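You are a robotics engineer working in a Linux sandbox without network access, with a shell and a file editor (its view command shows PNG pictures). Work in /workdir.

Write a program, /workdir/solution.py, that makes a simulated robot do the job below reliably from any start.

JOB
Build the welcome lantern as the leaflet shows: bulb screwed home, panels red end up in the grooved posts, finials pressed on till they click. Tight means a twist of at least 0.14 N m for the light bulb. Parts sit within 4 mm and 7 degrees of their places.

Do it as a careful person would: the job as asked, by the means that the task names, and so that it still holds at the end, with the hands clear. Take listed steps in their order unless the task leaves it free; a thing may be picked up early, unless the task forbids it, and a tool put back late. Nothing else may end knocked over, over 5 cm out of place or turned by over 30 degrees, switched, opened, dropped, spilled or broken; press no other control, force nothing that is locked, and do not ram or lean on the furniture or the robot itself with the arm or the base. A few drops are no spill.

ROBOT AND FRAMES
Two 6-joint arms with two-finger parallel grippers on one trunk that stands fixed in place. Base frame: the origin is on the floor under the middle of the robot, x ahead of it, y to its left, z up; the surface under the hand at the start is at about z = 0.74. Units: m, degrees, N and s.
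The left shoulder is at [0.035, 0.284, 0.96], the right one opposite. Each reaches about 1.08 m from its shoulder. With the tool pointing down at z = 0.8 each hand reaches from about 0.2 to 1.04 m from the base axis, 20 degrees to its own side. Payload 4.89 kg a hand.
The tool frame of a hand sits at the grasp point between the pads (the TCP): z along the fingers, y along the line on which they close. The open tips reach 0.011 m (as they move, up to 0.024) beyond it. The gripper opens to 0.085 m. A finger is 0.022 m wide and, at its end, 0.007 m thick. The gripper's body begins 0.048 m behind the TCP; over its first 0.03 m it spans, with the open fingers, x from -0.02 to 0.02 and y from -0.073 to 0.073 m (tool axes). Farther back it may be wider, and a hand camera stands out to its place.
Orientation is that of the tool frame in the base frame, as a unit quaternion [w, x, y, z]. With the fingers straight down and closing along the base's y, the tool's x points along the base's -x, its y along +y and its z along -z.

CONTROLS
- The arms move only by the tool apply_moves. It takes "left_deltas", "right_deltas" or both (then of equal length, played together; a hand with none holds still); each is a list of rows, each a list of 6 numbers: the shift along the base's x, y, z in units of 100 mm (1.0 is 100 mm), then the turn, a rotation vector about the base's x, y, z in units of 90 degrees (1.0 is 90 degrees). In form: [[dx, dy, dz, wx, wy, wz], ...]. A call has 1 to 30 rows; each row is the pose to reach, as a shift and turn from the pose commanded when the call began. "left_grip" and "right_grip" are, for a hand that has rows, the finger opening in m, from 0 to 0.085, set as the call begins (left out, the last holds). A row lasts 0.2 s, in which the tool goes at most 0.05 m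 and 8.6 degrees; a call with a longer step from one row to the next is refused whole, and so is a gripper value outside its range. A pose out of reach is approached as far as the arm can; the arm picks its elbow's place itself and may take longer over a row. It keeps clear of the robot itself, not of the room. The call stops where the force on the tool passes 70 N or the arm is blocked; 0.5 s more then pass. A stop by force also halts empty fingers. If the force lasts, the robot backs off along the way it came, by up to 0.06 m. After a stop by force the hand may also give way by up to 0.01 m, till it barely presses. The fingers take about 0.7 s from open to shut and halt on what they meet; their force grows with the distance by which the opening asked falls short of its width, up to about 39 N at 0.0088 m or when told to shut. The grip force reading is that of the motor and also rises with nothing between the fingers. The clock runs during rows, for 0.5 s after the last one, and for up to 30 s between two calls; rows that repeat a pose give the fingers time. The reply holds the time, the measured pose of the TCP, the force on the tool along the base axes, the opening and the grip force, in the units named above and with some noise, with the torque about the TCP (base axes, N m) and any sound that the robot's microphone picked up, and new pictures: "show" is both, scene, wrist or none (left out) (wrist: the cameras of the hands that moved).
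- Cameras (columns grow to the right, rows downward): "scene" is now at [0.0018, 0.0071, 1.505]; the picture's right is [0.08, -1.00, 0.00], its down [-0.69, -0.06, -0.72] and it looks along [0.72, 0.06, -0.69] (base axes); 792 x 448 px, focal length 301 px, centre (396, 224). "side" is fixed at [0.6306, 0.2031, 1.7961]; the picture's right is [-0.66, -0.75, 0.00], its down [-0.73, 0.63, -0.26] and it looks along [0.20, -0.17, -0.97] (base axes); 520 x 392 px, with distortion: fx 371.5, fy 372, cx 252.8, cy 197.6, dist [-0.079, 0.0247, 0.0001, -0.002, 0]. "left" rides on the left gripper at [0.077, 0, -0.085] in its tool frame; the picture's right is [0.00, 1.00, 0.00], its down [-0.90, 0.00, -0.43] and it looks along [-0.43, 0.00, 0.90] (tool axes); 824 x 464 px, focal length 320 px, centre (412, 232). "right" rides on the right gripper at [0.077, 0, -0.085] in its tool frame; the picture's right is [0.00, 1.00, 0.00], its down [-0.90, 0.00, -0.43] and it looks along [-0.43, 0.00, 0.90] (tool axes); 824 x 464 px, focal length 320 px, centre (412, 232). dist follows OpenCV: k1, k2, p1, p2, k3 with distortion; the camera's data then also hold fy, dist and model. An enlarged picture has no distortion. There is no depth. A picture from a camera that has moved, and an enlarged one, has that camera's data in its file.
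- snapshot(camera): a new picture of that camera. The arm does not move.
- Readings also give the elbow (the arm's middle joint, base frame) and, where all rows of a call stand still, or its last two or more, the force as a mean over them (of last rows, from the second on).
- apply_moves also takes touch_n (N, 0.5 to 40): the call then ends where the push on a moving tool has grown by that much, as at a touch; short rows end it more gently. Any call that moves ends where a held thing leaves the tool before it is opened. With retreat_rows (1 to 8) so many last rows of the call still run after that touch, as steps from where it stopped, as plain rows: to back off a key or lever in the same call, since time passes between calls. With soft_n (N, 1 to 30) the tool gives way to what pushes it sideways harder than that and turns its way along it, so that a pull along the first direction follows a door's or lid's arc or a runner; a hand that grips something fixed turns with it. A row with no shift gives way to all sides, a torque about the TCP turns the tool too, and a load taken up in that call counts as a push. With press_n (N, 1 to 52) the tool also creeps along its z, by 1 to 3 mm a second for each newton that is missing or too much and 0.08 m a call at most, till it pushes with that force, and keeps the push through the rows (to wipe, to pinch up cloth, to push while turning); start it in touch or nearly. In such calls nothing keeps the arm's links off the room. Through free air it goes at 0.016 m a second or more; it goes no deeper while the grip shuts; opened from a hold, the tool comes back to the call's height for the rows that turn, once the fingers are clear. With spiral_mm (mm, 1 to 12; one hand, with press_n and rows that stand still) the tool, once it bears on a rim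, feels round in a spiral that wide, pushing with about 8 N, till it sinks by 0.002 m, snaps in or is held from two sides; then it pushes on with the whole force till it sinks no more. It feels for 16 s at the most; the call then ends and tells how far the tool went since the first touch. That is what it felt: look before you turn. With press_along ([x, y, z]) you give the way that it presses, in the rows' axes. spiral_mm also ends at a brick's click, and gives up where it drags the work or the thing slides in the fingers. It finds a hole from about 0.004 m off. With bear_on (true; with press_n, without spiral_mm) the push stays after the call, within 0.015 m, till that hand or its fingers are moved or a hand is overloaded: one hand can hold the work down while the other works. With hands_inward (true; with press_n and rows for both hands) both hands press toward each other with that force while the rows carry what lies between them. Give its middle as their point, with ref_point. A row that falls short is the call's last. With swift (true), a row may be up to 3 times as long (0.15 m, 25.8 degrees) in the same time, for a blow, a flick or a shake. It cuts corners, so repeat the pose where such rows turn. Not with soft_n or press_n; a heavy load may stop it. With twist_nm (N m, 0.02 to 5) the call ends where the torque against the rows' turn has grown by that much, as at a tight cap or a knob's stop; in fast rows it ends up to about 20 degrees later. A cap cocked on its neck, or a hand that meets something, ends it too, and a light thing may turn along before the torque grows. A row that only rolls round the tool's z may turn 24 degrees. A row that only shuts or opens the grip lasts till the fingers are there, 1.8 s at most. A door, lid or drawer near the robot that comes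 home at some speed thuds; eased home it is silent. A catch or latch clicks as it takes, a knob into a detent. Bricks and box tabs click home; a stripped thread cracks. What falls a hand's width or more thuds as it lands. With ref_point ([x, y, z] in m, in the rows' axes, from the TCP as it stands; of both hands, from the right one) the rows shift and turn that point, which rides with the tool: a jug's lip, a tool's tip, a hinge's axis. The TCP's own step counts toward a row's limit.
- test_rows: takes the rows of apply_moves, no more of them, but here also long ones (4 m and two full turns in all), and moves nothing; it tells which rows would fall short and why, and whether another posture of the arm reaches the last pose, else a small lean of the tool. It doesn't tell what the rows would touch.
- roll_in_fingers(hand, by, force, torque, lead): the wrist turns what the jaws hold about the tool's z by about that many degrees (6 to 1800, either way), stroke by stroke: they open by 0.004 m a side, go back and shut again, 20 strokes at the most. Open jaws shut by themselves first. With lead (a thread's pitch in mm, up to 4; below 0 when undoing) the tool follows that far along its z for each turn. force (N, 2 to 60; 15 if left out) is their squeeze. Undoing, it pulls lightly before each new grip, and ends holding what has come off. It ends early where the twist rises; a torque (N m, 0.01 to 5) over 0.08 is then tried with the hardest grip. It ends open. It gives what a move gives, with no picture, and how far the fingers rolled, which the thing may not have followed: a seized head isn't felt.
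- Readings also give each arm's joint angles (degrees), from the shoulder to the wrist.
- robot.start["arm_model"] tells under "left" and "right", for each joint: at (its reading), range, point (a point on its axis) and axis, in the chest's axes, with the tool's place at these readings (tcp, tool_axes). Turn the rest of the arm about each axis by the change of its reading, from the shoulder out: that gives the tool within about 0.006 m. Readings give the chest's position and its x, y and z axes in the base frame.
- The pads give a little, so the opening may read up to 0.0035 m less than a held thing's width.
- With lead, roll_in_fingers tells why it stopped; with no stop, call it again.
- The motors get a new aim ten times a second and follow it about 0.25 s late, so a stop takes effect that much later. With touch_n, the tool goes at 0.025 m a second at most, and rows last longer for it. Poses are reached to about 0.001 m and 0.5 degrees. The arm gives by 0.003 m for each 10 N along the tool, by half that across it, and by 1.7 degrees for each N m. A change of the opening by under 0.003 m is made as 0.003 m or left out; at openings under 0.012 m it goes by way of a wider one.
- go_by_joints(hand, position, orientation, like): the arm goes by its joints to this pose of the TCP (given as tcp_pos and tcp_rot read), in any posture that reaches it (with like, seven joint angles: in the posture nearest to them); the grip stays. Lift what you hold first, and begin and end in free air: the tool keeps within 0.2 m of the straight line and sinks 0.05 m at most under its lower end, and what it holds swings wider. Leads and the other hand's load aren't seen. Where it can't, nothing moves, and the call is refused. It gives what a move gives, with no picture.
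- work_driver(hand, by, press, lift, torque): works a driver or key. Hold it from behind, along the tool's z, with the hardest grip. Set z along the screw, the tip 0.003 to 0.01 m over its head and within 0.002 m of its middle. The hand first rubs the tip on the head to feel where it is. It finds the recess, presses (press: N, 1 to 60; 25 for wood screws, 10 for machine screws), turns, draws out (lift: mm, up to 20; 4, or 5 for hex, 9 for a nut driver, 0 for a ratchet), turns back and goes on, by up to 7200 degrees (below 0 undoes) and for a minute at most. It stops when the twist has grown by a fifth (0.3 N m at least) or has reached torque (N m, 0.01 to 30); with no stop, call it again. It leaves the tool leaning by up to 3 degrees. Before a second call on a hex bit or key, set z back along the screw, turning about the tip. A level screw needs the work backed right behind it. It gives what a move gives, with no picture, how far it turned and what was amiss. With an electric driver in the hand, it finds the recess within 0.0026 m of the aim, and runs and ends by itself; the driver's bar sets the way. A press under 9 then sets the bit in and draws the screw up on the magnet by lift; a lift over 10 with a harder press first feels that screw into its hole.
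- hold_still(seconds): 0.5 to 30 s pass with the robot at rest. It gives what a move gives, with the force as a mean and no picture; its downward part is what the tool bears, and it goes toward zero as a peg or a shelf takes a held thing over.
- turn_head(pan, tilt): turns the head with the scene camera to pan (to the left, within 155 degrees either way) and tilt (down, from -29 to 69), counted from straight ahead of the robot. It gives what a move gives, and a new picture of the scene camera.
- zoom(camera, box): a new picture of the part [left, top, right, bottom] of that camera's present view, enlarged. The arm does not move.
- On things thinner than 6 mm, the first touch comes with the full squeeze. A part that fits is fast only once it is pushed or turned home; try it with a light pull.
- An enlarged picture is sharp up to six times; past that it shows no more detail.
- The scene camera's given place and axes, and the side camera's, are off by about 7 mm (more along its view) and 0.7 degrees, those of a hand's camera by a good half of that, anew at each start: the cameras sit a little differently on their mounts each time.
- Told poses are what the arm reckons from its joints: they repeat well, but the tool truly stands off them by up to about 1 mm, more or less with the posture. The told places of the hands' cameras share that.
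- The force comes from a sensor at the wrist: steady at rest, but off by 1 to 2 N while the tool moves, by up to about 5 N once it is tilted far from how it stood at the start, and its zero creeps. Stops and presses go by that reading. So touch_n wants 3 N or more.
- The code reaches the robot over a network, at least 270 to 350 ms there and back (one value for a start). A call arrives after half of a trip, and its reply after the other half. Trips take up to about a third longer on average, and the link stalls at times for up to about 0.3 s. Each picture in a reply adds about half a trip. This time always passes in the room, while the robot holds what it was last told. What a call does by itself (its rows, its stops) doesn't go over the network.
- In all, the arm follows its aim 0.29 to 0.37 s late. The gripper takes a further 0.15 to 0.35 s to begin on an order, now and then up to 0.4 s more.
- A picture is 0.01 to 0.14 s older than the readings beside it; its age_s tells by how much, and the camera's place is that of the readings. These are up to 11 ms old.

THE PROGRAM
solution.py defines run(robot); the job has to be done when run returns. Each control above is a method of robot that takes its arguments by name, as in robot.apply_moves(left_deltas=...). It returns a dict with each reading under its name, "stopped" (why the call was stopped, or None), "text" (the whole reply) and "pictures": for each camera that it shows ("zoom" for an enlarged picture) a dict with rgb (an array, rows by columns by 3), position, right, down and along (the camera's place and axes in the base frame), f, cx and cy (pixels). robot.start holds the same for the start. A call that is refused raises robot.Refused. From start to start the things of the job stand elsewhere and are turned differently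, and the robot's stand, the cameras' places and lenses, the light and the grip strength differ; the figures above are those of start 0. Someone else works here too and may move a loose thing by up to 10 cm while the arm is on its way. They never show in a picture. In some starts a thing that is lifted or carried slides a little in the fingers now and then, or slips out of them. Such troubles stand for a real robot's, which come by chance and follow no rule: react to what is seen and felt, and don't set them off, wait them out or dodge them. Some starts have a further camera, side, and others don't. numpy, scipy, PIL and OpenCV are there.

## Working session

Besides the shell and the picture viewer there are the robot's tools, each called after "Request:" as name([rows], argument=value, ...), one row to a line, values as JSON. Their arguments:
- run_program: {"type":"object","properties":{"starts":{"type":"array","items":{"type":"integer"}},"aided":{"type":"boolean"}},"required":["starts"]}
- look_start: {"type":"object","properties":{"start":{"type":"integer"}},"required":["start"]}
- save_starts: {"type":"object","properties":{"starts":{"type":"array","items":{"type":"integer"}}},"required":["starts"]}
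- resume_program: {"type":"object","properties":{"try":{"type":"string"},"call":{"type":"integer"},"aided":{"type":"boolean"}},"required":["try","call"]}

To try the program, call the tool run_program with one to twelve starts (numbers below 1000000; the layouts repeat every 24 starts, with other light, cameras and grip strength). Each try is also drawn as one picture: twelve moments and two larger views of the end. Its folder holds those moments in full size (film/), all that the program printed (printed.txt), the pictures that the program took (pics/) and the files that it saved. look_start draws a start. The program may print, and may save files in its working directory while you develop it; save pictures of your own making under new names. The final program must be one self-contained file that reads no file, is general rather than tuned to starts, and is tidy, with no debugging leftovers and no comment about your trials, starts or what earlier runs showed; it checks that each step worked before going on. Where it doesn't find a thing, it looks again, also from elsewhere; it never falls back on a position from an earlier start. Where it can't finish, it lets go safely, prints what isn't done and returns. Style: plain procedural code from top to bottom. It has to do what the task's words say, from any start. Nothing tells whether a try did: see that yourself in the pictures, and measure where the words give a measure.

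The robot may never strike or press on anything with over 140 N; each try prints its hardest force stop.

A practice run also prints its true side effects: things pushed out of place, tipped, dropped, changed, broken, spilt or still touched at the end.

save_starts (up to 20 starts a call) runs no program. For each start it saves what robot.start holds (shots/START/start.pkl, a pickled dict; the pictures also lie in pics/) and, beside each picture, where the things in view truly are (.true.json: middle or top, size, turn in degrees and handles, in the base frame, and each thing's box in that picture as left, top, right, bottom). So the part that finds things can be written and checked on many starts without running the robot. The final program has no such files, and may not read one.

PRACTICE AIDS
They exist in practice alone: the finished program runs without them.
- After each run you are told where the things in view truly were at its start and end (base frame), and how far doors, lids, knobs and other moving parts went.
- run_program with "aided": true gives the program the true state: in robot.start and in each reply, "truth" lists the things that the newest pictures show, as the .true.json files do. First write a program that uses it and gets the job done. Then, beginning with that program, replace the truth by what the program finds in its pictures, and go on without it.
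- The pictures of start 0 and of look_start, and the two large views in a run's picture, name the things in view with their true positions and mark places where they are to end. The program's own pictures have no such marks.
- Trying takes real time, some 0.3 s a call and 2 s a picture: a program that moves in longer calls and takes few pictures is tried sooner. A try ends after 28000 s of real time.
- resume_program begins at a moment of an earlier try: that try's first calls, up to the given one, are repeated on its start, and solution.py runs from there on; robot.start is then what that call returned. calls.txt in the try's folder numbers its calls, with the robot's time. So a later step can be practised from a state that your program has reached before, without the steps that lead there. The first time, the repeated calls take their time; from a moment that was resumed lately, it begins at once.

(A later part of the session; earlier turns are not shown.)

Request:
run_program(starts=[196,181,185,194,200,202], aided=true)

```text
start 196: the program ran to its end; ended at 1556 s after 633 calls; force stops 0; side effects: none; picture: runs/046_start196/film.png
truly, at the start (base frame, m): lantern base middle [0.814, -0.089, 0.768], turned -73.0 degrees; brass ring middle [0.677, -0.294, 0.747], turned 33.0 degrees; grooved post middle [0.862, 0.286, 0.828], turned -90.0 degrees; silk panel middle [0.943, -0.307, 0.809], turned -22.0 degrees; grooved post middle [0.862, 0.236, 0.828], turned 0.0 degrees; silk panel middle [0.924, -0.354, 0.809], turned -22.0 degrees; grooved post middle [0.862, 0.186, 0.828], turned -90.0 degrees; silk panel middle [0.905, -0.4, 0.809], turned -22.0 degrees; grooved post middle [0.862, 0.136, 0.828], turned 90.0 degrees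; silk panel middle [0.888, -0.441, 0.809], turned -22.0 degrees; top frame middle [0.672, 0.142, 0.758], turned -95.0 degrees; light bulb middle [0.981, 0.132, 0.756], turned -16.0 degrees; brass finial middle [0.745, -0.231, 0.749], turned -61.0 degrees; brass finial middle [0.666, -0.068, 0.749], turned -42.0 degrees; brass finial middle [0.69, -0.236, 0.752], turned -91.0 degrees; brass finial middle [0.632, -0.448, 0.749], turned 174.0 degrees
truly, at the end (base frame, m): lantern base middle [0.71, -0.059, 0.768], turned -74.0 degrees; brass ring middle [0.71, -0.059, 0.777], turned 17.0 degrees; grooved post middle [0.641, -0.022, 0.836], turned -74.0 degrees; silk panel middle [0.761, -0.044, 0.834], turned 106.0 degrees; grooved post middle [0.747, 0.008, 0.836], turned -164.0 degrees; silk panel middle [0.725, -0.112, 0.834], turned 17.0 degrees; grooved post middle [0.778, -0.097, 0.836], turned 106.0 degrees; silk panel middle [0.694, -0.007, 0.834], turned 16.0 degrees; grooved post middle [0.672, -0.128, 0.836], turned 17.0 degrees; silk panel middle [0.656, -0.076, 0.834], turned 106.0 degrees; top frame middle [0.71, -0.059, 0.904], turned -74.0 degrees; light bulb middle [0.71, -0.059, 0.815], turned 160.0 degrees; brass finial middle [0.641, -0.022, 0.921], turned 137.0 degrees; brass finial middle [0.672, -0.127, 0.921], turned 1.0 degrees; brass finial middle [0.778, -0.097, 0.921], turned -74.0 degrees; brass finial middle [0.747, 0.008, 0.921], turned -165.0 degrees
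The lantern is built.

start 181: the program ran to its end; ended at 1900 s after 737 calls; force stops 0; side effects: none; picture: runs/046_start181/film.png
truly, at the start (base frame, m): lantern base middle [0.881, 0.086, 0.768], turned -10.0 degrees; brass ring middle [0.689, -0.043, 0.747], turned -151.0 degrees; grooved post middle [0.951, 0.499, 0.828], turned -98.0 degrees; silk panel middle [0.911, -0.125, 0.809], turned 8.0 degrees; grooved post middle [0.945, 0.45, 0.828], turned -8.0 degrees; silk panel middle [0.919, -0.175, 0.809], turned 8.0 degrees; grooved post middle [0.938, 0.4, 0.828], turned -98.0 degrees; silk panel middle [0.926, -0.224, 0.809], turned 8.0 degrees; grooved post middle [0.931, 0.351, 0.828], turned 82.0 degrees; silk panel middle [0.932, -0.268, 0.809], turned 8.0 degrees; top frame middle [0.703, 0.332, 0.758], turned -78.0 degrees; light bulb middle [0.975, 0.26, 0.756], turned 60.0 degrees; brass finial middle [0.672, 0.142, 0.749], turned -116.0 degrees; brass finial middle [1.005, -0.013, 0.749], turned -122.0 degrees; brass finial middle [0.751, -0.214, 0.749], turned -10.0 degrees; brass finial middle [0.862, -0.37, 0.749], turned -99.0 degrees
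truly, at the end (base frame, m): lantern base middle [0.711, 0.0, 0.768], turned -19.0 degrees; brass ring middle [0.711, 0.0, 0.777], turned -165.0 degrees; grooved post middle [0.676, 0.07, 0.836], turned -109.0 degrees; silk panel middle [0.693, -0.052, 0.834], turned -19.0 degrees; grooved post middle [0.745, -0.07, 0.836], turned 71.0 degrees; silk panel middle [0.658, 0.019, 0.834], turned 71.0 degrees; grooved post middle [0.78, 0.034, 0.836], turned 161.0 degrees; silk panel middle [0.762, -0.017, 0.834], turned 71.0 degrees; grooved post middle [0.641, -0.034, 0.836], turned -18.0 degrees; silk panel middle [0.728, 0.052, 0.834], turned -19.0 degrees; top frame middle [0.711, 0.0, 0.904], turned -109.0 degrees; light bulb middle [0.711, 0.0, 0.815], turned 30.0 degrees; brass finial middle [0.78, 0.034, 0.921], turned 161.0 degrees; brass finial middle [0.745, -0.07, 0.921], turned 171.0 degrees; brass finial middle [0.641, -0.034, 0.921], turned -158.0 degrees; brass finial middle [0.676, 0.07, 0.921], turned -153.0 degrees
post 4: the post slipped out of the fingers
finial 2: the finial slipped out of the fingers
The lantern is built.

start 185: the program ran to its end; ended at 1494 s after 597 calls; force stops 0; side effects: none; picture: runs/046_start185/film.png
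truly, at the start (base frame, m): lantern base middle [0.822, 0.046, 0.768], turned 86.0 degrees; brass ring middle [0.654, -0.076, 0.747], turned -93.0 degrees; grooved post middle [0.874, 0.377, 0.828], turned -85.0 degrees; silk panel middle [0.926, -0.155, 0.809], turned -4.0 degrees; grooved post middle [0.878, 0.327, 0.828], turned 5.0 degrees; silk panel middle [0.923, -0.205, 0.809], turned -4.0 degrees; grooved post middle [0.882, 0.278, 0.828], turned -85.0 degrees; silk panel middle [0.92, -0.255, 0.809], turned -4.0 degrees; grooved post middle [0.886, 0.228, 0.828], turned 95.0 degrees; silk panel middle [0.917, -0.299, 0.809], turned -4.0 degrees; top frame middle [0.689, 0.281, 0.758], turned -111.0 degrees; light bulb middle [0.985, 0.118, 0.756], turned -86.0 degrees; brass finial middle [0.699, -0.011, 0.749], turned -43.0 degrees; brass finial middle [0.932, -0.064, 0.749], turned 33.0 degrees; brass finial middle [0.783, -0.214, 0.749], turned 13.0 degrees; brass finial middle [0.813, -0.315, 0.749], turned -154.0 degrees
truly, at the end (base frame, m): lantern base middle [0.708, -0.001, 0.768], turned 80.0 degrees; brass ring middle [0.707, -0.002, 0.777], turned -99.0 degrees; grooved post middle [0.773, 0.043, 0.836], turned 170.0 degrees; silk panel middle [0.698, -0.055, 0.834], turned -11.0 degrees; grooved post middle [0.664, 0.063, 0.836], turned -100.0 degrees; silk panel middle [0.719, 0.052, 0.834], turned -10.0 degrees; grooved post middle [0.645, -0.045, 0.836], turned -11.0 degrees; silk panel middle [0.762, -0.011, 0.834], turned 79.0 degrees; grooved post middle [0.752, -0.065, 0.836], turned 80.0 degrees; silk panel middle [0.654, 0.008, 0.834], turned 80.0 degrees; top frame middle [0.709, -0.001, 0.904], turned -101.0 degrees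; light bulb middle [0.708, -0.001, 0.815], turned 156.0 degrees; brass finial middle [0.772, 0.043, 0.921], turned -52.0 degrees; brass finial middle [0.752, -0.065, 0.921], turned -159.0 degrees; brass finial middle [0.645, -0.045, 0.921], turned -21.0 degrees; brass finial middle [0.664, 0.063, 0.921], turned -145.0 degrees
The lantern is built.

start 194: the program ran to its end; ended at 1785 s after 696 calls; force stops 0; side effects: none; picture: runs/046_start194/film.png
truly, at the start (base frame, m): lantern base middle [0.849, 0.062, 0.768], turned -171.0 degrees; brass ring middle [0.825, 0.29, 0.747], turned 91.0 degrees; grooved post middle [0.926, 0.452, 0.828], turned -93.0 degrees; silk panel middle [0.853, -0.148, 0.809], turned 1.0 degrees; grooved post middle [0.923, 0.402, 0.828], turned -3.0 degrees; silk panel middle [0.855, -0.198, 0.809], turned 1.0 degrees; grooved post middle [0.921, 0.352, 0.828], turned -93.0 degrees; silk panel middle [0.856, -0.248, 0.809], turned 1.0 degrees; grooved post middle [0.918, 0.302, 0.828], turned 87.0 degrees; silk panel middle [0.857, -0.293, 0.809], turned 1.0 degrees; top frame middle [0.703, 0.362, 0.758], turned -87.0 degrees; light bulb middle [0.755, 0.238, 0.756], turned 44.0 degrees; brass finial middle [0.789, -0.076, 0.749], turned 0.0 degrees; brass finial middle [0.97, -0.059, 0.749], turned 3.0 degrees; brass finial middle [0.667, -0.207, 0.752], turned -73.0 degrees; brass finial middle [0.752, -0.222, 0.749], turned 58.0 degrees
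truly, at the end (base frame, m): lantern base middle [0.71, 0.0, 0.768], turned -174.0 degrees; brass ring middle [0.71, 0.0, 0.777], turned 42.0 degrees; grooved post middle [0.77, -0.049, 0.836], turned 97.0 degrees; silk panel middle [0.716, -0.055, 0.834], turned 6.0 degrees; grooved post middle [0.649, 0.048, 0.836], turned -84.0 degrees; silk panel middle [0.703, 0.055, 0.834], turned 6.0 degrees; grooved post middle [0.758, 0.06, 0.836], turned -175.0 degrees; silk panel middle [0.764, 0.005, 0.834], turned 96.0 degrees; grooved post middle [0.661, -0.061, 0.836], turned 6.0 degrees; silk panel middle [0.654, -0.006, 0.834], turned 97.0 degrees; top frame middle [0.71, 0.0, 0.904], turned -84.0 degrees; light bulb middle [0.71, 0.0, 0.815], turned 152.0 degrees; brass finial middle [0.758, 0.06, 0.921], turned -39.0 degrees; brass finial middle [0.661, -0.061, 0.921], turned -118.0 degrees; brass finial middle [0.649, 0.048, 0.921], turned -50.0 degrees; brass finial middle [0.77, -0.049, 0.921], turned -163.0 degrees
panel 4: the panel slipped out of the fingers
finial 3: the finial is not where it was seen
The lantern is built.

start 200: the program ran to its end; ended at 1714 s after 665 calls; force stops 0; side effects: none; picture: runs/046_start200/film.png
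truly, at the start (base frame, m): lantern base middle [0.874, 0.068, 0.768], turned -100.0 degrees; brass ring middle [0.845, -0.128, 0.747], turned -66.0 degrees; grooved post middle [0.908, 0.422, 0.828], turned -85.0 degrees; silk panel middle [0.888, -0.232, 0.809], turned 17.0 degrees; grooved post middle [0.912, 0.372, 0.828], turned 5.0 degrees; silk panel middle [0.902, -0.28, 0.809], turned 17.0 degrees; grooved post middle [0.916, 0.323, 0.828], turned -85.0 degrees; silk panel middle [0.917, -0.328, 0.809], turned 17.0 degrees; grooved post middle [0.921, 0.273, 0.828], turned 95.0 degrees; silk panel middle [0.929, -0.371, 0.809], turned 17.0 degrees; top frame middle [0.692, 0.278, 0.758], turned -117.0 degrees; light bulb middle [0.679, 0.105, 0.756], turned 20.0 degrees; brass finial middle [0.766, -0.159, 0.749], turned -25.0 degrees; brass finial middle [0.646, -0.041, 0.749], turned 47.0 degrees; brass finial middle [0.778, -0.253, 0.749], turned -12.0 degrees; brass finial middle [0.788, -0.406, 0.749], turned -74.0 degrees
truly, at the end (base frame, m): lantern base middle [0.711, 0.0, 0.768], turned -101.0 degrees; brass ring middle [0.71, 0.0, 0.777], turned -27.0 degrees; grooved post middle [0.646, -0.043, 0.836], turned -10.0 degrees; silk panel middle [0.7, -0.053, 0.834], turned -11.0 degrees; grooved post middle [0.667, 0.064, 0.836], turned -101.0 degrees; silk panel middle [0.764, -0.011, 0.834], turned 79.0 degrees; grooved post middle [0.754, -0.065, 0.836], turned 79.0 degrees; silk panel middle [0.721, 0.053, 0.834], turned -11.0 degrees; grooved post middle [0.775, 0.043, 0.836], turned 169.0 degrees; silk panel middle [0.656, 0.01, 0.834], turned 79.0 degrees; top frame middle [0.71, 0.001, 0.904], turned -101.0 degrees; light bulb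 middle [0.711, 0.0, 0.815], turned -171.0 degrees; brass finial middle [0.646, -0.043, 0.921], turned -159.0 degrees; brass finial middle [0.667, 0.064, 0.921], turned -24.0 degrees; brass finial middle [0.775, 0.043, 0.921], turned -160.0 degrees; brass finial middle [0.754, -0.064, 0.921], turned -162.0 degrees
bulb: the bulb is not where it was seen
The lantern is built.

start 202: the program ran to its end; ended at 1923 s after 726 calls; force stops 0; side effects: none; picture: runs/046_start202/film.png
truly, at the start (base frame, m): lantern base middle [0.809, -0.04, 0.768], turned 32.0 degrees; brass ring middle [0.787, -0.195, 0.747], turned -36.0 degrees; grooved post middle [0.89, 0.316, 0.828], turned -83.0 degrees; silk panel middle [0.899, -0.291, 0.809], turned -1.0 degrees; grooved post middle [0.897, 0.266, 0.828], turned 7.0 degrees; silk panel middle [0.898, -0.341, 0.809], turned -1.0 degrees; grooved post middle [0.903, 0.216, 0.828], turned -83.0 degrees; silk panel middle [0.897, -0.391, 0.809], turned -1.0 degrees; grooved post middle [0.909, 0.167, 0.828], turned 97.0 degrees; silk panel middle [0.896, -0.436, 0.809], turned -1.0 degrees; top frame middle [0.695, 0.173, 0.758], turned -98.0 degrees; light bulb middle [0.988, 0.041, 0.756], turned 79.0 degrees; brass finial middle [0.667, -0.014, 0.749], turned 76.0 degrees; brass finial middle [0.704, -0.228, 0.749], turned 139.0 degrees; brass finial middle [0.678, -0.291, 0.749], turned 38.0 degrees; brass finial middle [0.723, -0.508, 0.749], turned -94.0 degrees
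truly, at the end (base frame, m): lantern base middle [0.71, -0.029, 0.768], turned 36.0 degrees; brass ring middle [0.71, -0.03, 0.777], turned -41.0 degrees; grooved post middle [0.786, -0.041, 0.836], turned 126.0 degrees; silk panel middle [0.742, -0.074, 0.834], turned 36.0 degrees; grooved post middle [0.723, 0.047, 0.836], turned -144.0 degrees; silk panel middle [0.678, 0.014, 0.834], turned 36.0 degrees; grooved post middle [0.633, -0.017, 0.836], turned -54.0 degrees; silk panel middle [0.665, -0.062, 0.834], turned -54.0 degrees; grooved post middle [0.698, -0.106, 0.836], turned 36.0 degrees; silk panel middle [0.755, 0.003, 0.834], turned 125.0 degrees; top frame middle [0.709, -0.03, 0.904], turned -144.0 degrees; light bulb middle [0.71, -0.029, 0.815], turned 176.0 degrees; brass finial middle [0.723, 0.047, 0.921], turned 152.0 degrees; brass finial middle [0.698, -0.106, 0.921], turned -4.0 degrees; brass finial middle [0.633, -0.017, 0.921], turned 170.0 degrees; brass finial middle [0.786, -0.041, 0.921], turned -158.0 degrees
panel 4: the panel slipped out of the fingers
finial 4: the finial slipped out of the fingers
The lantern is built.
```

```bash
cd /workdir && for s in 196 181 185 194 200 202; do echo "== $s"; grep -E "gain|calibrated|bulb|TROUBLE" runs/046_start$s/log.txt | grep -v "cand\|=====\|grip bulb\|closed on" | cut -c1-150 | sed 's/\[-\?0\.0[0-9]*,.*\]//' ; done
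```

```text
== 196
gain {}
calibrated left 5  {'base': np.float64(0.8415965376861627)}
calibrated right 6  {'base': np.float64(0.8340021480208004)}
  found bulb (0.967 0.136 0.760) yaw -159 lean 72>-159 merit 0.59 err [-1  9  0] yaw -16 tilt 72
 13 t 235 base again right (0.710 -0.060 0.770) yaw -163 lean 0>0 share 0.92 err [0 0 0] yaw -73 tilt 0
 23 t 301 examine bulb left (0.968 0.128 0.760) yaw -163 lean 72>-163 share 0.66 err [0 0 0] yaw -16 tilt 72
 24 t 307 examine bulb left (0.967 0.129 0.762) yaw -154 lean 71>-163 share 0.69 err [0 1 1] yaw -16 tilt 72
 25 t 315 examine bulb left (0.968 0.128 0.762) yaw -153 lean 71>-163 share 0.80 err [0 0 1] yaw -16 tilt 72
 29 t 344 held bulb right (0.709 -0.059 0.856) yaw -28 lean 7>-101 share 0.73 err [-1  0  1] yaw 140 tilt 7
 33 t 360 held bulb right (0.709 -0.060 0.858) yaw -11 lean 0>-153 share 0.72 err [0 0 1] yaw 155 tilt 1
   lowered bulb left 0.0007 [1.8 2.8 1.3] side [-0.5  0.2  0.7]
 34 t 377 seated bulb left (0.709 -0.059 0.839) yaw -13 lean 1>122 share 0.44 err [0 1 1] yaw 153 tilt 0
 35 t 377 seated bulb right (0.709 -0.061 0.838) yaw -12 lean 0>86 share 0.83 err [-1 -1  0] yaw 153 tilt 0
 36 t 494 base again left (0.709 -0.060 0.770) yaw -164 lean 0>0 share 0.94 err [-1 -1  0] yaw -74 tilt 0
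 37 t 497 bulb height left (0.709 -0.060 0.831) yaw -164 lean 0>0 share 0.65 err [-1 -1  1] yaw 160 tilt 0
   bulb height 0.06052170781213728
== 181
gain {'left': array([1.34299517, 1.35323383, 1.38297872])}
calibrated left 5  {'base': np.float64(0.8748529598713887)}
calibrated right 5  {'base': np.float64(0.8573578880421424)}
  found bulb (0.967 0.258 0.760) yaw -153 lean 72>-153 merit 0.58 err [4 5 0] yaw 60 tilt 72
 13 t 235 base again left (0.711 -0.000 0.770) yaw 80 lean 0>0 share 0.92 err [0 1 0] yaw -10 tilt 0
 23 t 309 examine bulb left (0.964 0.253 0.760) yaw -147 lean 72>-147 share 0.79 err [0 0 0] yaw 60 tilt 72
 24 t 316 examine bulb left (0.963 0.253 0.760) yaw -147 lean 72>-147 share 0.70 err [0 0 0] yaw 60 tilt 72
 25 t 324 examine bulb left (0.964 0.253 0.760) yaw -147 lean 72>-147 share 0.79 err [0 0 0] yaw 60 tilt 72
 26 t 330 examine bulb left (0.964 0.253 0.760) yaw -147 lean 72>-147 share 0.79 err [1 1 0] yaw 60 tilt 72
 27 t 337 examine bulb left (0.964 0.252 0.761) yaw -143 lean 71>-147 share 0.86 err [0 0 1] yaw 60 tilt 72
   set down bulb (0.700 -0.300 0.760) yaw -123 lean 72>176 left 0.001
 28 t 385 examine bulb right (0.702 -0.293 0.760) yaw -129 lean 72>169 share 0.74 err [0 0 0] yaw 70 tilt 72
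 29 t 392 examine bulb right (0.702 -0.292 0.760) yaw -129 lean 72>169 share 0.65 err [0 0 0] yaw 70 tilt 72
 30 t 400 examine bulb right (0.702 -0.293 0.760) yaw -129 lean 72>169 share 0.66 err [ 0 -1  0] yaw 70 tilt 72
 34 t 427 held bulb left (0.711 -0.002 0.858) yaw 173 lean 4>-23 share 0.82 err [ 0 -1  0] yaw 22 tilt 5
 38 t 444 held bulb left (0.711 -0.003 0.858) yaw -173 lean 1>-116 share 0.79 err [ 1 -2  1] yaw 34 tilt 1
   lowered bulb left 0.0001 [-0.3  1.3 -0.9] side [ 0.3 -0.1  0.1]
 39 t 462 seated bulb left (0.710 -0.001 0.838) yaw -175 lean 0>-71 share 0.81 err [-1  0  0] yaw 32 tilt 0
 40 t 462 seated bulb right (0.711 -0.001 0.839) yaw -175 lean 0>77 share 0.55 err [0 0 1] yaw 32 tilt 0
 41 t 583 base again left (0.711 -0.000 0.770) yaw 71 lean 0>0 share 0.94 err [0 0 0] yaw -19 tilt 0
 42 t 587 bulb height left (0.711 0.001 0.830) yaw 71 lean 0>0 share 0.86 err [0 1 0] yaw 30 tilt 0
   bulb height 0.05988070225953168
TROUBLE post 4 the post slipped out of the fingers
TROUBLE finial 2 the finial slipped out of the fingers
== 185
gain {'left': array([1.3627451 , 1.36683417, 1.38297872])}
calibrated left 6  {'base': np.float64(0.9033986645197927)}
calibrated right 5  {'base': np.float64(0.8652673510480006)}
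  found bulb (0.984 0.123 0.760) yaw -80 lean 72>-80 merit 0.60 err [-3 18  0] yaw -86 tilt 72
 16 t 276 base again left (0.710 -0.000 0.770) yaw -4 lean 0>0 share 0.91 err [-1  0  0] yaw 86 tilt 0
 26 t 349 examine bulb left (0.978 0.129 0.760) yaw 122 lean 72>122 share 0.75 err [0 0 0] yaw -86 tilt 72
 27 t 357 examine bulb left (0.977 0.129 0.760) yaw 122 lean 72>122 share 0.76 err [0 0 0] yaw -86 tilt 72
 28 t 365 examine bulb left (0.978 0.130 0.760) yaw 122 lean 72>122 share 0.76 err [0 0 0] yaw -86 tilt 72
 32 t 392 held bulb right (0.711 0.001 0.858) yaw -22 lean 1>-60 share 0.77 err [0 0 1] yaw 152 tilt 1
   lowered bulb left 0.0003 [-0.3  1.   1.2] side [-0.  -0.6  0.3]
 33 t 410 seated bulb left (0.709 -0.000 0.838) yaw -20 lean 0>-115 share 0.66 err [-1  0  1] yaw 155 tilt 0
 34 t 410 seated bulb right (0.710 -0.001 0.838) yaw -20 lean 0>98 share 0.87 err [ 0 -1  1] yaw 155 tilt 0
 35 t 526 base again left (0.708 -0.001 0.770) yaw -10 lean 0>0 share 0.92 err [0 0 0] yaw 80 tilt 0
 36 t 530 bulb height left (0.707 -0.001 0.830) yaw -10 lean 0>0 share 0.80 err [-1  0  0] yaw 156 tilt 0
   bulb height 0.06037520825957621
== 194
gain {'left': array([1.37623762, 1.34653465, 1.36125654])}
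calibrated left 6  {'base': np.float64(0.9002288086047994)}
calibrated right 5  {'base': np.float64(0.876183646229495)}
  found bulb (0.749 0.232 0.760) yaw -128 lean 72>-128 merit 0.63 err [3 4 0] yaw 44 tilt 72
 13 t 240 base again left (0.710 -0.000 0.770) yaw -173 lean 0>0 share 0.93 err [0 0 0] yaw -172 tilt 0
 23 t 304 examine bulb left (0.752 0.224 0.760) yaw -104 lean 72>-104 share 0.70 err [0 0 0] yaw 44 tilt 72
 24 t 310 examine bulb left (0.751 0.224 0.760) yaw -104 lean 72>-104 share 0.53 err [ 0 -1  0] yaw 44 tilt 72
 25 t 317 examine bulb left (0.752 0.224 0.762) yaw -104 lean 70>-104 share 0.84 err [ 0 -1  1] yaw 44 tilt 72
 29 t 345 held bulb right (0.712 -0.001 0.857) yaw -23 lean 2>-20 share 0.83 err [0 0 1] yaw 147 tilt 2
   lowered bulb left 0.0004 [-1.8 -0.6 -0.5] side [-0.3 -0.3  0.4]
 30 t 364 seated bulb left (0.709 -0.000 0.839) yaw -23 lean 0>-85 share 0.76 err [-1  0  1] yaw 147 tilt 0
 31 t 364 seated bulb right (0.710 -0.001 0.838) yaw -23 lean 0>63 share 0.85 err [ 0 -1  1] yaw 147 tilt 0
 32 t 480 base again left (0.710 -0.001 0.770) yaw -174 lean 0>0 share 0.94 err [ 0 -1  0] yaw -174 tilt 0
 33 t 484 bulb height left (0.710 -0.001 0.830) yaw -174 lean 0>0 share 0.68 err [ 0 -1  1] yaw 152 tilt 0
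   bulb height 0.06024032566819848
TROUBLE panel 4 the panel slipped out of the fingers
TROUBLE finial 3 the finial is not where it was seen
== 200
gain {'left': array([1.51912568, 1.47027027, 1.49425287])}
calibrated left 5  {'base': np.float64(0.8959718888610569)}
calibrated right 5  {'base': np.float64(0.8256546371732851)}
  found bulb (0.669 0.113 0.760) yaw 149 lean 72>149 merit 0.61 err [2 1 0] yaw 20 tilt 72
 10 t 200 examine bulb left (0.666 0.109 0.760) yaw 159 lean 72>159 share 0.66 err [ 0 -1  0] yaw 20 tilt 72
 11 t 206 examine bulb left (0.666 0.109 0.760) yaw 159 lean 72>159 share 0.76 err [ 0 -1  0] yaw 20 tilt 72
 12 t 214 examine bulb left (0.666 0.109 0.762) yaw 160 lean 71>159 share 0.83 err [ 0 -1  1] yaw 20 tilt 72
   set down bulb (0.750 0.400 0.760) yaw 178 lean 72>178 left 0.0012
 16 t 288 base again left (0.711 -0.001 0.770) yaw 81 lean 0>0 share 0.95 err [ 0 -1  0] yaw -99 tilt 0
 26 t 359 examine bulb left (0.751 0.404 0.760) yaw 175 lean 72>175 share 0.66 err [1 0 0] yaw 53 tilt 72
 27 t 370 examine bulb left (0.751 0.404 0.760) yaw 175 lean 72>175 share 0.43 err [ 0 -1  0] yaw 53 tilt 72
TROUBLE bulb the bulb is not where it was seen
  found bulb (0.745 0.399 0.768) yaw -12 lean 2>-28 score 0.90 err [-20  -4  -3] yaw 53 tilt 72
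 34 t 440 examine bulb left (0.751 0.404 0.760) yaw 175 lean 80>175 share 0.71 err [1 0 1] yaw 53 tilt 72
 35 t 446 examine bulb left (0.751 0.404 0.761) yaw 179 lean 72>175 share 0.58 err [1 0 1] yaw 53 tilt 72
 36 t 460 examine bulb left (0.751 0.404 0.762) yaw 173 lean 71>175 share 0.80 err [0 0 1] yaw 53 tilt 72
 40 t 490 held bulb right (0.711 -0.000 0.858) yaw -25 lean 1>-40 share 0.76 err [0 0 0] yaw -178 tilt 2
   lowered bulb left 0.0002 [-0.3  0.  -1.4] side [-0.1  0.   0.2]
 41 t 508 seated bulb left (0.710 0.000 0.839) yaw -24 lean 0>-23 share 0.57 err [-1  0  1] yaw -177 tilt 0
 42 t 508 seated bulb right (0.711 0.000 0.838) yaw -24 lean 0>-160 share 0.83 err [0 0 1] yaw -177 tilt 0
 43 t 628 base again left (0.710 -0.000 0.770) yaw 79 lean 0>0 share 0.95 err [-1  0  0] yaw -101 tilt 0
 44 t 632 bulb height left (0.710 -0.001 0.830) yaw 79 lean 0>0 share 0.64 err [-1 -1  0] yaw -171 tilt 0
   bulb height 0.05995309719744446
== 202
gain {'left': array([1.4040404 , 1.47826087, 1.53846154])}
calibrated left 5  {'base': np.float64(0.8671319247199246)}
calibrated right 6  {'base': np.float64(0.9102810155846428)}
  found bulb (0.977 0.043 0.760) yaw -167 lean 72>-167 merit 0.64 err [3 5 0] yaw 79 tilt 72
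 13 t 243 base again right (0.710 -0.029 0.770) yaw -53 lean 0>0 share 0.94 err [0 0 0] yaw 37 tilt 0
 23 t 313 examine bulb left (0.975 0.036 0.760) yaw -162 lean 72>-162 share 0.77 err [ 0 -1  0] yaw 79 tilt 72
 24 t 320 examine bulb left (0.974 0.036 0.762) yaw -167 lean 71>-162 share 0.79 err [-1  0  1] yaw 79 tilt 72
 25 t 330 examine bulb left (0.975 0.037 0.762) yaw -167 lean 71>-162 share 0.83 err [0 0 1] yaw 79 tilt 72
 29 t 356 held bulb right (0.711 -0.029 0.859) yaw -23 lean 5>66 share 0.75 err [ 0 -1  0] yaw -174 tilt 5
 33 t 372 held bulb right (0.710 -0.030 0.858) yaw -36 lean 1>-31 share 0.76 err [ 0 -1  0] yaw 172 tilt 1
   lowered bulb left 0.0003 [ 1.1 -0.5  0. ] side [-0.2  0.3  0.3]
 34 t 391 seated bulb left (0.710 -0.029 0.838) yaw -38 lean 1>-42 share 0.36 err [0 0 1] yaw 170 tilt 0
 35 t 391 seated bulb right (0.709 -0.030 0.838) yaw -38 lean 0>-6 share 0.87 err [-1 -1  0] yaw 170 tilt 0
 36 t 508 base again left (0.710 -0.029 0.770) yaw -54 lean 0>0 share 0.98 err [0 0 0] yaw 36 tilt 0
 37 t 512 bulb height left (0.710 -0.029 0.830) yaw -54 lean 0>0 share 0.74 err [0 0 1] yaw 176 tilt 0
   bulb height 0.06023369551801172
TROUBLE panel 4 the panel slipped out of the fingers
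TROUBLE finial 4 the finial slipped out of the fingers
```

Request:
save_starts(starts=[1000,1001,1002,1003,1004,1005,1006,1007,1008,1009,1010,1011,1012,1013,1014,1015,1016,1017,1018,1019])

```text
shots/1000: start.pkl, pics/000_scene.true.json, pics/000_right.true.json, pics/000_left.true.json, pics/000_side.true.json
shots/1001: start.pkl, pics/000_scene.true.json, pics/000_right.true.json, pics/000_left.true.json, pics/000_side.true.json
shots/1002: start.pkl, pics/000_scene.true.json, pics/000_right.true.json, pics/000_left.true.json, pics/000_side.true.json
shots/1003: start.pkl, pics/000_scene.true.json, pics/000_right.true.json, pics/000_left.true.json, pics/000_side.true.json
shots/1004: start.pkl, pics/000_scene.true.json, pics/000_right.true.json, pics/000_left.true.json, pics/000_side.true.json
shots/1005: start.pkl, pics/000_scene.true.json, pics/000_right.true.json, pics/000_left.true.json, pics/000_side.true.json
shots/1006: start.pkl, pics/000_scene.true.json, pics/000_right.true.json, pics/000_left.true.json, pics/000_side.true.json
shots/1007: start.pkl, pics/000_scene.true.json, pics/000_right.true.json, pics/000_left.true.json, pics/000_side.true.json
shots/1008: start.pkl, pics/000_scene.true.json, pics/000_right.true.json, pics/000_left.true.json, pics/000_side.true.json
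shots/1009: start.pkl, pics/000_scene.true.json, pics/000_right.true.json, pics/000_left.true.json, pics/000_side.true.json
shots/1010: start.pkl, pics/000_scene.true.json, pics/000_right.true.json, pics/000_left.true.json, pics/000_side.true.json
shots/1011: start.pkl, pics/000_scene.true.json, pics/000_right.true.json, pics/000_left.true.json, pics/000_side.true.json
shots/1012: start.pkl, pics/000_scene.true.json, pics/000_right.true.json, pics/000_left.true.json, pics/000_side.true.json
shots/1013: start.pkl, pics/000_scene.true.json, pics/000_right.true.json, pics/000_left.true.json, pics/000_side.true.json
shots/1014: start.pkl, pics/000_scene.true.json, pics/000_right.true.json, pics/000_left.true.json, pics/000_side.true.json
shots/1015: start.pkl, pics/000_scene.true.json, pics/000_right.true.json, pics/000_left.true.json, pics/000_side.true.json
shots/1016: start.pkl, pics/000_scene.true.json, pics/000_right.true.json, pics/000_left.true.json, pics/000_side.true.json
shots/1017: start.pkl, pics/000_scene.true.json, pics/000_right.true.json, pics/000_left.true.json, pics/000_side.true.json
shots/1018: start.pkl, pics/000_scene.true.json, pics/000_right.true.json, pics/000_left.true.json, pics/000_side.true.json
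shots/1019: start.pkl, pics/000_scene.true.json, pics/000_right.true.json, pics/000_left.true.json, pics/000_side.true.json
```

```bash
cd /workdir && df -h . | tail -1 && du -sh shots/1000 runs
```

```text
/dev/vda        252G   28G   54G  34% /
5.6M	shots/1000
26G	runs
```

Request:
save_starts(starts=[1020,1021,1022,1023,1024,1025,1026,1027,1028,1029,1030,1031,1032,1033,1034,1035,1036,1037,1038,1039])

```text
shots/1020: start.pkl, pics/000_scene.true.json, pics/000_right.true.json, pics/000_left.true.json, pics/000_side.true.json
shots/1021: start.pkl, pics/000_scene.true.json, pics/000_right.true.json, pics/000_left.true.json, pics/000_side.true.json
shots/1022: start.pkl, pics/000_scene.true.json, pics/000_right.true.json, pics/000_left.true.json, pics/000_side.true.json
shots/1023: start.pkl, pics/000_scene.true.json, pics/000_right.true.json, pics/000_left.true.json, pics/000_side.true.json
shots/1024: start.pkl, pics/000_scene.true.json, pics/000_right.true.json, pics/000_left.true.json, pics/000_side.true.json
shots/1025: start.pkl, pics/000_scene.true.json, pics/000_right.true.json, pics/000_left.true.json, pics/000_side.true.json
shots/1026: start.pkl, pics/000_scene.true.json, pics/000_right.true.json, pics/000_left.true.json, pics/000_side.true.json
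shots/1027: start.pkl, pics/000_scene.true.json, pics/000_right.true.json, pics/000_left.true.json, pics/000_side.true.json
shots/1028: start.pkl, pics/000_scene.true.json, pics/000_right.true.json, pics/000_left.true.json, pics/000_side.true.json
shots/1029: start.pkl, pics/000_scene.true.json, pics/000_right.true.json, pics/000_left.true.json, pics/000_side.true.json
shots/1030: start.pkl, pics/000_scene.true.json, pics/000_right.true.json, pics/000_left.true.json, pics/000_side.true.json
shots/1031: start.pkl, pics/000_scene.true.json, pics/000_right.true.json, pics/000_left.true.json, pics/000_side.true.json
shots/1032: start.pkl, pics/000_scene.true.json, pics/000_right.true.json, pics/000_left.true.json, pics/000_side.true.json
shots/1033: start.pkl, pics/000_scene.true.json, pics/000_right.true.json, pics/000_left.true.json, pics/000_side.true.json
shots/1034: start.pkl, pics/000_scene.true.json, pics/000_right.true.json, pics/000_left.true.json, pics/000_side.true.json
shots/1035: start.pkl, pics/000_scene.true.json, pics/000_right.true.json, pics/000_left.true.json, pics/000_side.true.json
shots/1036: start.pkl, pics/000_scene.true.json, pics/000_right.true.json, pics/000_left.true.json, pics/000_side.true.json
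shots/1037: start.pkl, pics/000_scene.true.json, pics/000_right.true.json, pics/000_left.true.json, pics/000_side.true.json
shots/1038: start.pkl, pics/000_scene.true.json, pics/000_right.true.json, pics/000_left.true.json, pics/000_side.true.json
shots/1039: start.pkl, pics/000_scene.true.json, pics/000_right.true.json, pics/000_left.true.json, pics/000_side.true.json
```

Request:
save_starts(starts=[1040,1041,1042,1043,1044,1045,1046,1047,1048,1049,1050,1051,1052,1053,1054,1055,1056,1057,1058,1059])

```text
shots/1040: start.pkl, pics/000_scene.true.json, pics/000_right.true.json, pics/000_left.true.json, pics/000_side.true.json
shots/1041: start.pkl, pics/000_scene.true.json, pics/000_right.true.json, pics/000_left.true.json, pics/000_side.true.json
shots/1042: start.pkl, pics/000_scene.true.json, pics/000_right.true.json, pics/000_left.true.json, pics/000_side.true.json
shots/1043: start.pkl, pics/000_scene.true.json, pics/000_right.true.json, pics/000_left.true.json, pics/000_side.true.json
shots/1044: start.pkl, pics/000_scene.true.json, pics/000_right.true.json, pics/000_left.true.json, pics/000_side.true.json
shots/1045: start.pkl, pics/000_scene.true.json, pics/000_right.true.json, pics/000_left.true.json, pics/000_side.true.json
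shots/1046: start.pkl, pics/000_scene.true.json, pics/000_right.true.json, pics/000_left.true.json, pics/000_side.true.json
shots/1047: start.pkl, pics/000_scene.true.json, pics/000_right.true.json, pics/000_left.true.json, pics/000_side.true.json
shots/1048: start.pkl, pics/000_scene.true.json, pics/000_right.true.json, pics/000_left.true.json, pics/000_side.true.json
shots/1049: start.pkl, pics/000_scene.true.json, pics/000_right.true.json, pics/000_left.true.json, pics/000_side.true.json
shots/1050: start.pkl, pics/000_scene.true.json, pics/000_right.true.json, pics/000_left.true.json, pics/000_side.true.json
shots/1051: start.pkl, pics/000_scene.true.json, pics/000_right.true.json, pics/000_left.true.json, pics/000_side.true.json
shots/1052: start.pkl, pics/000_scene.true.json, pics/000_right.true.json, pics/000_left.true.json, pics/000_side.true.json
shots/1053: start.pkl, pics/000_scene.true.json, pics/000_right.true.json, pics/000_left.true.json, pics/000_side.true.json
shots/1054: start.pkl, pics/000_scene.true.json, pics/000_right.true.json, pics/000_left.true.json, pics/000_side.true.json
shots/1055: start.pkl, pics/000_scene.true.json, pics/000_right.true.json, pics/000_left.true.json, pics/000_side.true.json
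shots/1056: start.pkl, pics/000_scene.true.json, pics/000_right.true.json, pics/000_left.true.json, pics/000_side.true.json
shots/1057: start.pkl, pics/000_scene.true.json, pics/000_right.true.json, pics/000_left.true.json, pics/000_side.true.json
shots/1058: start.pkl, pics/000_scene.true.json, pics/000_right.true.json, pics/000_left.true.json, pics/000_side.true.json
shots/1059: start.pkl, pics/000_scene.true.json, pics/000_right.true.json, pics/000_left.true.json, pics/000_side.true.json
```

Request:
save_starts(starts=[1060,1061,1062,1063,1064,1065,1066,1067,1068,1069,1070,1071,1072,1073,1074,1075,1076,1077,1078,1079])

```text
shots/1060: start.pkl, pics/000_scene.true.json, pics/000_right.true.json, pics/000_left.true.json, pics/000_side.true.json
shots/1061: start.pkl, pics/000_scene.true.json, pics/000_right.true.json, pics/000_left.true.json, pics/000_side.true.json
shots/1062: start.pkl, pics/000_scene.true.json, pics/000_right.true.json, pics/000_left.true.json, pics/000_side.true.json
shots/1063: start.pkl, pics/000_scene.true.json, pics/000_right.true.json, pics/000_left.true.json, pics/000_side.true.json
shots/1064: start.pkl, pics/000_scene.true.json, pics/000_right.true.json, pics/000_left.true.json, pics/000_side.true.json
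shots/1065: start.pkl, pics/000_scene.true.json, pics/000_right.true.json, pics/000_left.true.json, pics/000_side.true.json
shots/1066: start.pkl, pics/000_scene.true.json, pics/000_right.true.json, pics/000_left.true.json, pics/000_side.true.json
shots/1067: start.pkl, pics/000_scene.true.json, pics/000_right.true.json, pics/000_left.true.json, pics/000_side.true.json
shots/1068: start.pkl, pics/000_scene.true.json, pics/000_right.true.json, pics/000_left.true.json, pics/000_side.true.json
shots/1069: start.pkl, pics/000_scene.true.json, pics/000_right.true.json, pics/000_left.true.json, pics/000_side.true.json
shots/1070: start.pkl, pics/000_scene.true.json, pics/000_right.true.json, pics/000_left.true.json, pics/000_side.true.json
shots/1071: start.pkl, pics/000_scene.true.json, pics/000_right.true.json, pics/000_left.true.json, pics/000_side.true.json
shots/1072: start.pkl, pics/000_scene.true.json, pics/000_right.true.json, pics/000_left.true.json, pics/000_side.true.json
shots/1073: start.pkl, pics/000_scene.true.json, pics/000_right.true.json, pics/000_left.true.json, pics/000_side.true.json
shots/1074: start.pkl, pics/000_scene.true.json, pics/000_right.true.json, pics/000_left.true.json, pics/000_side.true.json
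shots/1075: start.pkl, pics/000_scene.true.json, pics/000_right.true.json, pics/000_left.true.json, pics/000_side.true.json
shots/1076: start.pkl, pics/000_scene.true.json, pics/000_right.true.json, pics/000_left.true.json, pics/000_side.true.json
shots/1077: start.pkl, pics/000_scene.true.json, pics/000_right.true.json, pics/000_left.true.json, pics/000_side.true.json
shots/1078: start.pkl, pics/000_scene.true.json, pics/000_right.true.json, pics/000_left.true.json, pics/000_side.true.json
shots/1079: start.pkl, pics/000_scene.true.json, pics/000_right.true.json, pics/000_left.true.json, pics/000_side.true.json
```

Request:
save_starts(starts=[1080,1081,1082,1083,1084,1085,1086,1087,1088,1089,1090,1091,1092,1093,1094,1095,1096,1097,1098,1099])

```text
shots/1080: start.pkl, pics/000_scene.true.json, pics/000_right.true.json, pics/000_left.true.json, pics/000_side.true.json
shots/1081: start.pkl, pics/000_scene.true.json, pics/000_right.true.json, pics/000_left.true.json, pics/000_side.true.json
shots/1082: start.pkl, pics/000_scene.true.json, pics/000_right.true.json, pics/000_left.true.json, pics/000_side.true.json
shots/1083: start.pkl, pics/000_scene.true.json, pics/000_right.true.json, pics/000_left.true.json, pics/000_side.true.json
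shots/1084: start.pkl, pics/000_scene.true.json, pics/000_right.true.json, pics/000_left.true.json, pics/000_side.true.json
shots/1085: start.pkl, pics/000_scene.true.json, pics/000_right.true.json, pics/000_left.true.json, pics/000_side.true.json
shots/1086: start.pkl, pics/000_scene.true.json, pics/000_right.true.json, pics/000_left.true.json, pics/000_side.true.json
shots/1087: start.pkl, pics/000_scene.true.json, pics/000_right.true.json, pics/000_left.true.json, pics/000_side.true.json
shots/1088: start.pkl, pics/000_scene.true.json, pics/000_right.true.json, pics/000_left.true.json, pics/000_side.true.json
shots/1089: start.pkl, pics/000_scene.true.json, pics/000_right.true.json, pics/000_left.true.json, pics/000_side.true.json
shots/1090: start.pkl, pics/000_scene.true.json, pics/000_right.true.json, pics/000_left.true.json, pics/000_side.true.json
shots/1091: start.pkl, pics/000_scene.true.json, pics/000_right.true.json, pics/000_left.true.json, pics/000_side.true.json
shots/1092: start.pkl, pics/000_scene.true.json, pics/000_right.true.json, pics/000_left.true.json, pics/000_side.true.json
shots/1093: start.pkl, pics/000_scene.true.json, pics/000_right.true.json, pics/000_left.true.json, pics/000_side.true.json
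shots/1094: start.pkl, pics/000_scene.true.json, pics/000_right.true.json, pics/000_left.true.json, pics/000_side.true.json
shots/1095: start.pkl, pics/000_scene.true.json, pics/000_right.true.json, pics/000_left.true.json, pics/000_side.true.json
shots/1096: start.pkl, pics/000_scene.true.json, pics/000_right.true.json, pics/000_left.true.json, pics/000_side.true.json
shots/1097: start.pkl, pics/000_scene.true.json, pics/000_right.true.json, pics/000_left.true.json, pics/000_side.true.json
shots/1098: start.pkl, pics/000_scene.true.json, pics/000_right.true.json, pics/000_left.true.json, pics/000_side.true.json
shots/1099: start.pkl, pics/000_scene.true.json, pics/000_right.true.json, pics/000_left.true.json, pics/000_side.true.json
```

Request:
save_starts(starts=[1100,1101,1102,1103,1104,1105,1106,1107,1108,1109,1110,1111,1112,1113,1114,1115,1116,1117,1118,1119])

```text
shots/1100: start.pkl, pics/000_scene.true.json, pics/000_right.true.json, pics/000_left.true.json, pics/000_side.true.json
shots/1101: start.pkl, pics/000_scene.true.json, pics/000_right.true.json, pics/000_left.true.json, pics/000_side.true.json
shots/1102: start.pkl, pics/000_scene.true.json, pics/000_right.true.json, pics/000_left.true.json, pics/000_side.true.json
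shots/1103: start.pkl, pics/000_scene.true.json, pics/000_right.true.json, pics/000_left.true.json, pics/000_side.true.json
shots/1104: start.pkl, pics/000_scene.true.json, pics/000_right.true.json, pics/000_left.true.json, pics/000_side.true.json
shots/1105: start.pkl, pics/000_scene.true.json, pics/000_right.true.json, pics/000_left.true.json, pics/000_side.true.json
shots/1106: start.pkl, pics/000_scene.true.json, pics/000_right.true.json, pics/000_left.true.json, pics/000_side.true.json
shots/1107: start.pkl, pics/000_scene.true.json, pics/000_right.true.json, pics/000_left.true.json, pics/000_side.true.json
shots/1108: start.pkl, pics/000_scene.true.json, pics/000_right.true.json, pics/000_left.true.json, pics/000_side.true.json
shots/1109: start.pkl, pics/000_scene.true.json, pics/000_right.true.json, pics/000_left.true.json, pics/000_side.true.json
shots/1110: start.pkl, pics/000_scene.true.json, pics/000_right.true.json, pics/000_left.true.json, pics/000_side.true.json
shots/1111: start.pkl, pics/000_scene.true.json, pics/000_right.true.json, pics/000_left.true.json, pics/000_side.true.json
shots/1112: start.pkl, pics/000_scene.true.json, pics/000_right.true.json, pics/000_left.true.json, pics/000_side.true.json
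shots/1113: start.pkl, pics/000_scene.true.json, pics/000_right.true.json, pics/000_left.true.json, pics/000_side.true.json
shots/1114: start.pkl, pics/000_scene.true.json, pics/000_right.true.json, pics/000_left.true.json, pics/000_side.true.json
shots/1115: start.pkl, pics/000_scene.true.json, pics/000_right.true.json, pics/000_left.true.json, pics/000_side.true.json
shots/1116: start.pkl, pics/000_scene.true.json, pics/000_right.true.json, pics/000_left.true.json, pics/000_side.true.json
shots/1117: start.pkl, pics/000_scene.true.json, pics/000_right.true.json, pics/000_left.true.json, pics/000_side.true.json
shots/1118: start.pkl, pics/000_scene.true.json, pics/000_right.true.json, pics/000_left.true.json, pics/000_side.true.json
shots/1119: start.pkl, pics/000_scene.true.json, pics/000_right.true.json, pics/000_left.true.json, pics/000_side.true.json
```

Request:
save_starts(starts=[1120,1121,1122,1123,1124,1125,1126,1127,1128,1129,1130,1131,1132,1133,1134,1135,1136,1137,1138,1139])

```text
shots/1120: start.pkl, pics/000_scene.true.json, pics/000_right.true.json, pics/000_left.true.json, pics/000_side.true.json
shots/1121: start.pkl, pics/000_scene.true.json, pics/000_right.true.json, pics/000_left.true.json, pics/000_side.true.json
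shots/1122: start.pkl, pics/000_scene.true.json, pics/000_right.true.json, pics/000_left.true.json, pics/000_side.true.json
shots/1123: start.pkl, pics/000_scene.true.json, pics/000_right.true.json, pics/000_left.true.json, pics/000_side.true.json
shots/1124: start.pkl, pics/000_scene.true.json, pics/000_right.true.json, pics/000_left.true.json, pics/000_side.true.json
shots/1125: start.pkl, pics/000_scene.true.json, pics/000_right.true.json, pics/000_left.true.json, pics/000_side.true.json
shots/1126: start.pkl, pics/000_scene.true.json, pics/000_right.true.json, pics/000_left.true.json, pics/000_side.true.json
shots/1127: start.pkl, pics/000_scene.true.json, pics/000_right.true.json, pics/000_left.true.json, pics/000_side.true.json
shots/1128: start.pkl, pics/000_scene.true.json, pics/000_right.true.json, pics/000_left.true.json, pics/000_side.true.json
shots/1129: start.pkl, pics/000_scene.true.json, pics/000_right.true.json, pics/000_left.true.json, pics/000_side.true.json
shots/1130: start.pkl, pics/000_scene.true.json, pics/000_right.true.json, pics/000_left.true.json, pics/000_side.true.json
shots/1131: start.pkl, pics/000_scene.true.json, pics/000_right.true.json, pics/000_left.true.json, pics/000_side.true.json
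shots/1132: start.pkl, pics/000_scene.true.json, pics/000_right.true.json, pics/000_left.true.json, pics/000_side.true.json
shots/1133: start.pkl, pics/000_scene.true.json, pics/000_right.true.json, pics/000_left.true.json, pics/000_side.true.json
shots/1134: start.pkl, pics/000_scene.true.json, pics/000_right.true.json, pics/000_left.true.json, pics/000_side.true.json
shots/1135: start.pkl, pics/000_scene.true.json, pics/000_right.true.json, pics/000_left.true.json, pics/000_side.true.json
shots/1136: start.pkl, pics/000_scene.true.json, pics/000_right.true.json, pics/000_left.true.json, pics/000_side.true.json
shots/1137: start.pkl, pics/000_scene.true.json, pics/000_right.true.json, pics/000_left.true.json, pics/000_side.true.json
shots/1138: start.pkl, pics/000_scene.true.json, pics/000_right.true.json, pics/000_left.true.json, pics/000_side.true.json
shots/1139: start.pkl, pics/000_scene.true.json, pics/000_right.true.json, pics/000_left.true.json, pics/000_side.true.json
```

Request:
save_starts(starts=[1140,1141,1142,1143,1144,1145,1146,1147,1148,1149,1150,1151,1152,1153,1154,1155,1156,1157,1158,1159])

```text
shots/1140: start.pkl, pics/000_scene.true.json, pics/000_right.true.json, pics/000_left.true.json, pics/000_side.true.json
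shots/1141: start.pkl, pics/000_scene.true.json, pics/000_right.true.json, pics/000_left.true.json, pics/000_side.true.json
shots/1142: start.pkl, pics/000_scene.true.json, pics/000_right.true.json, pics/000_left.true.json, pics/000_side.true.json
shots/1143: start.pkl, pics/000_scene.true.json, pics/000_right.true.json, pics/000_left.true.json, pics/000_side.true.json
shots/1144: start.pkl, pics/000_scene.true.json, pics/000_right.true.json, pics/000_left.true.json, pics/000_side.true.json
shots/1145: start.pkl, pics/000_scene.true.json, pics/000_right.true.json, pics/000_left.true.json, pics/000_side.true.json
shots/1146: start.pkl, pics/000_scene.true.json, pics/000_right.true.json, pics/000_left.true.json, pics/000_side.true.json
shots/1147: start.pkl, pics/000_scene.true.json, pics/000_right.true.json, pics/000_left.true.json, pics/000_side.true.json
shots/1148: start.pkl, pics/000_scene.true.json, pics/000_right.true.json, pics/000_left.true.json, pics/000_side.true.json
shots/1149: start.pkl, pics/000_scene.true.json, pics/000_right.true.json, pics/000_left.true.json, pics/000_side.true.json
shots/1150: start.pkl, pics/000_scene.true.json, pics/000_right.true.json, pics/000_left.true.json, pics/000_side.true.json
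shots/1151: start.pkl, pics/000_scene.true.json, pics/000_right.true.json, pics/000_left.true.json, pics/000_side.true.json
shots/1152: start.pkl, pics/000_scene.true.json, pics/000_right.true.json, pics/000_left.true.json, pics/000_side.true.json
shots/1153: start.pkl, pics/000_scene.true.json, pics/000_right.true.json, pics/000_left.true.json, pics/000_side.true.json
shots/1154: start.pkl, pics/000_scene.true.json, pics/000_right.true.json, pics/000_left.true.json, pics/000_side.true.json
shots/1155: start.pkl, pics/000_scene.true.json, pics/000_right.true.json, pics/000_left.true.json, pics/000_side.true.json
shots/1156: start.pkl, pics/000_scene.true.json, pics/000_right.true.json, pics/000_left.true.json, pics/000_side.true.json
shots/1157: start.pkl, pics/000_scene.true.json, pics/000_right.true.json, pics/000_left.true.json, pics/000_side.true.json
shots/1158: start.pkl, pics/000_scene.true.json, pics/000_right.true.json, pics/000_left.true.json, pics/000_side.true.json
shots/1159: start.pkl, pics/000_scene.true.json, pics/000_right.true.json, pics/000_left.true.json, pics/000_side.true.json
```

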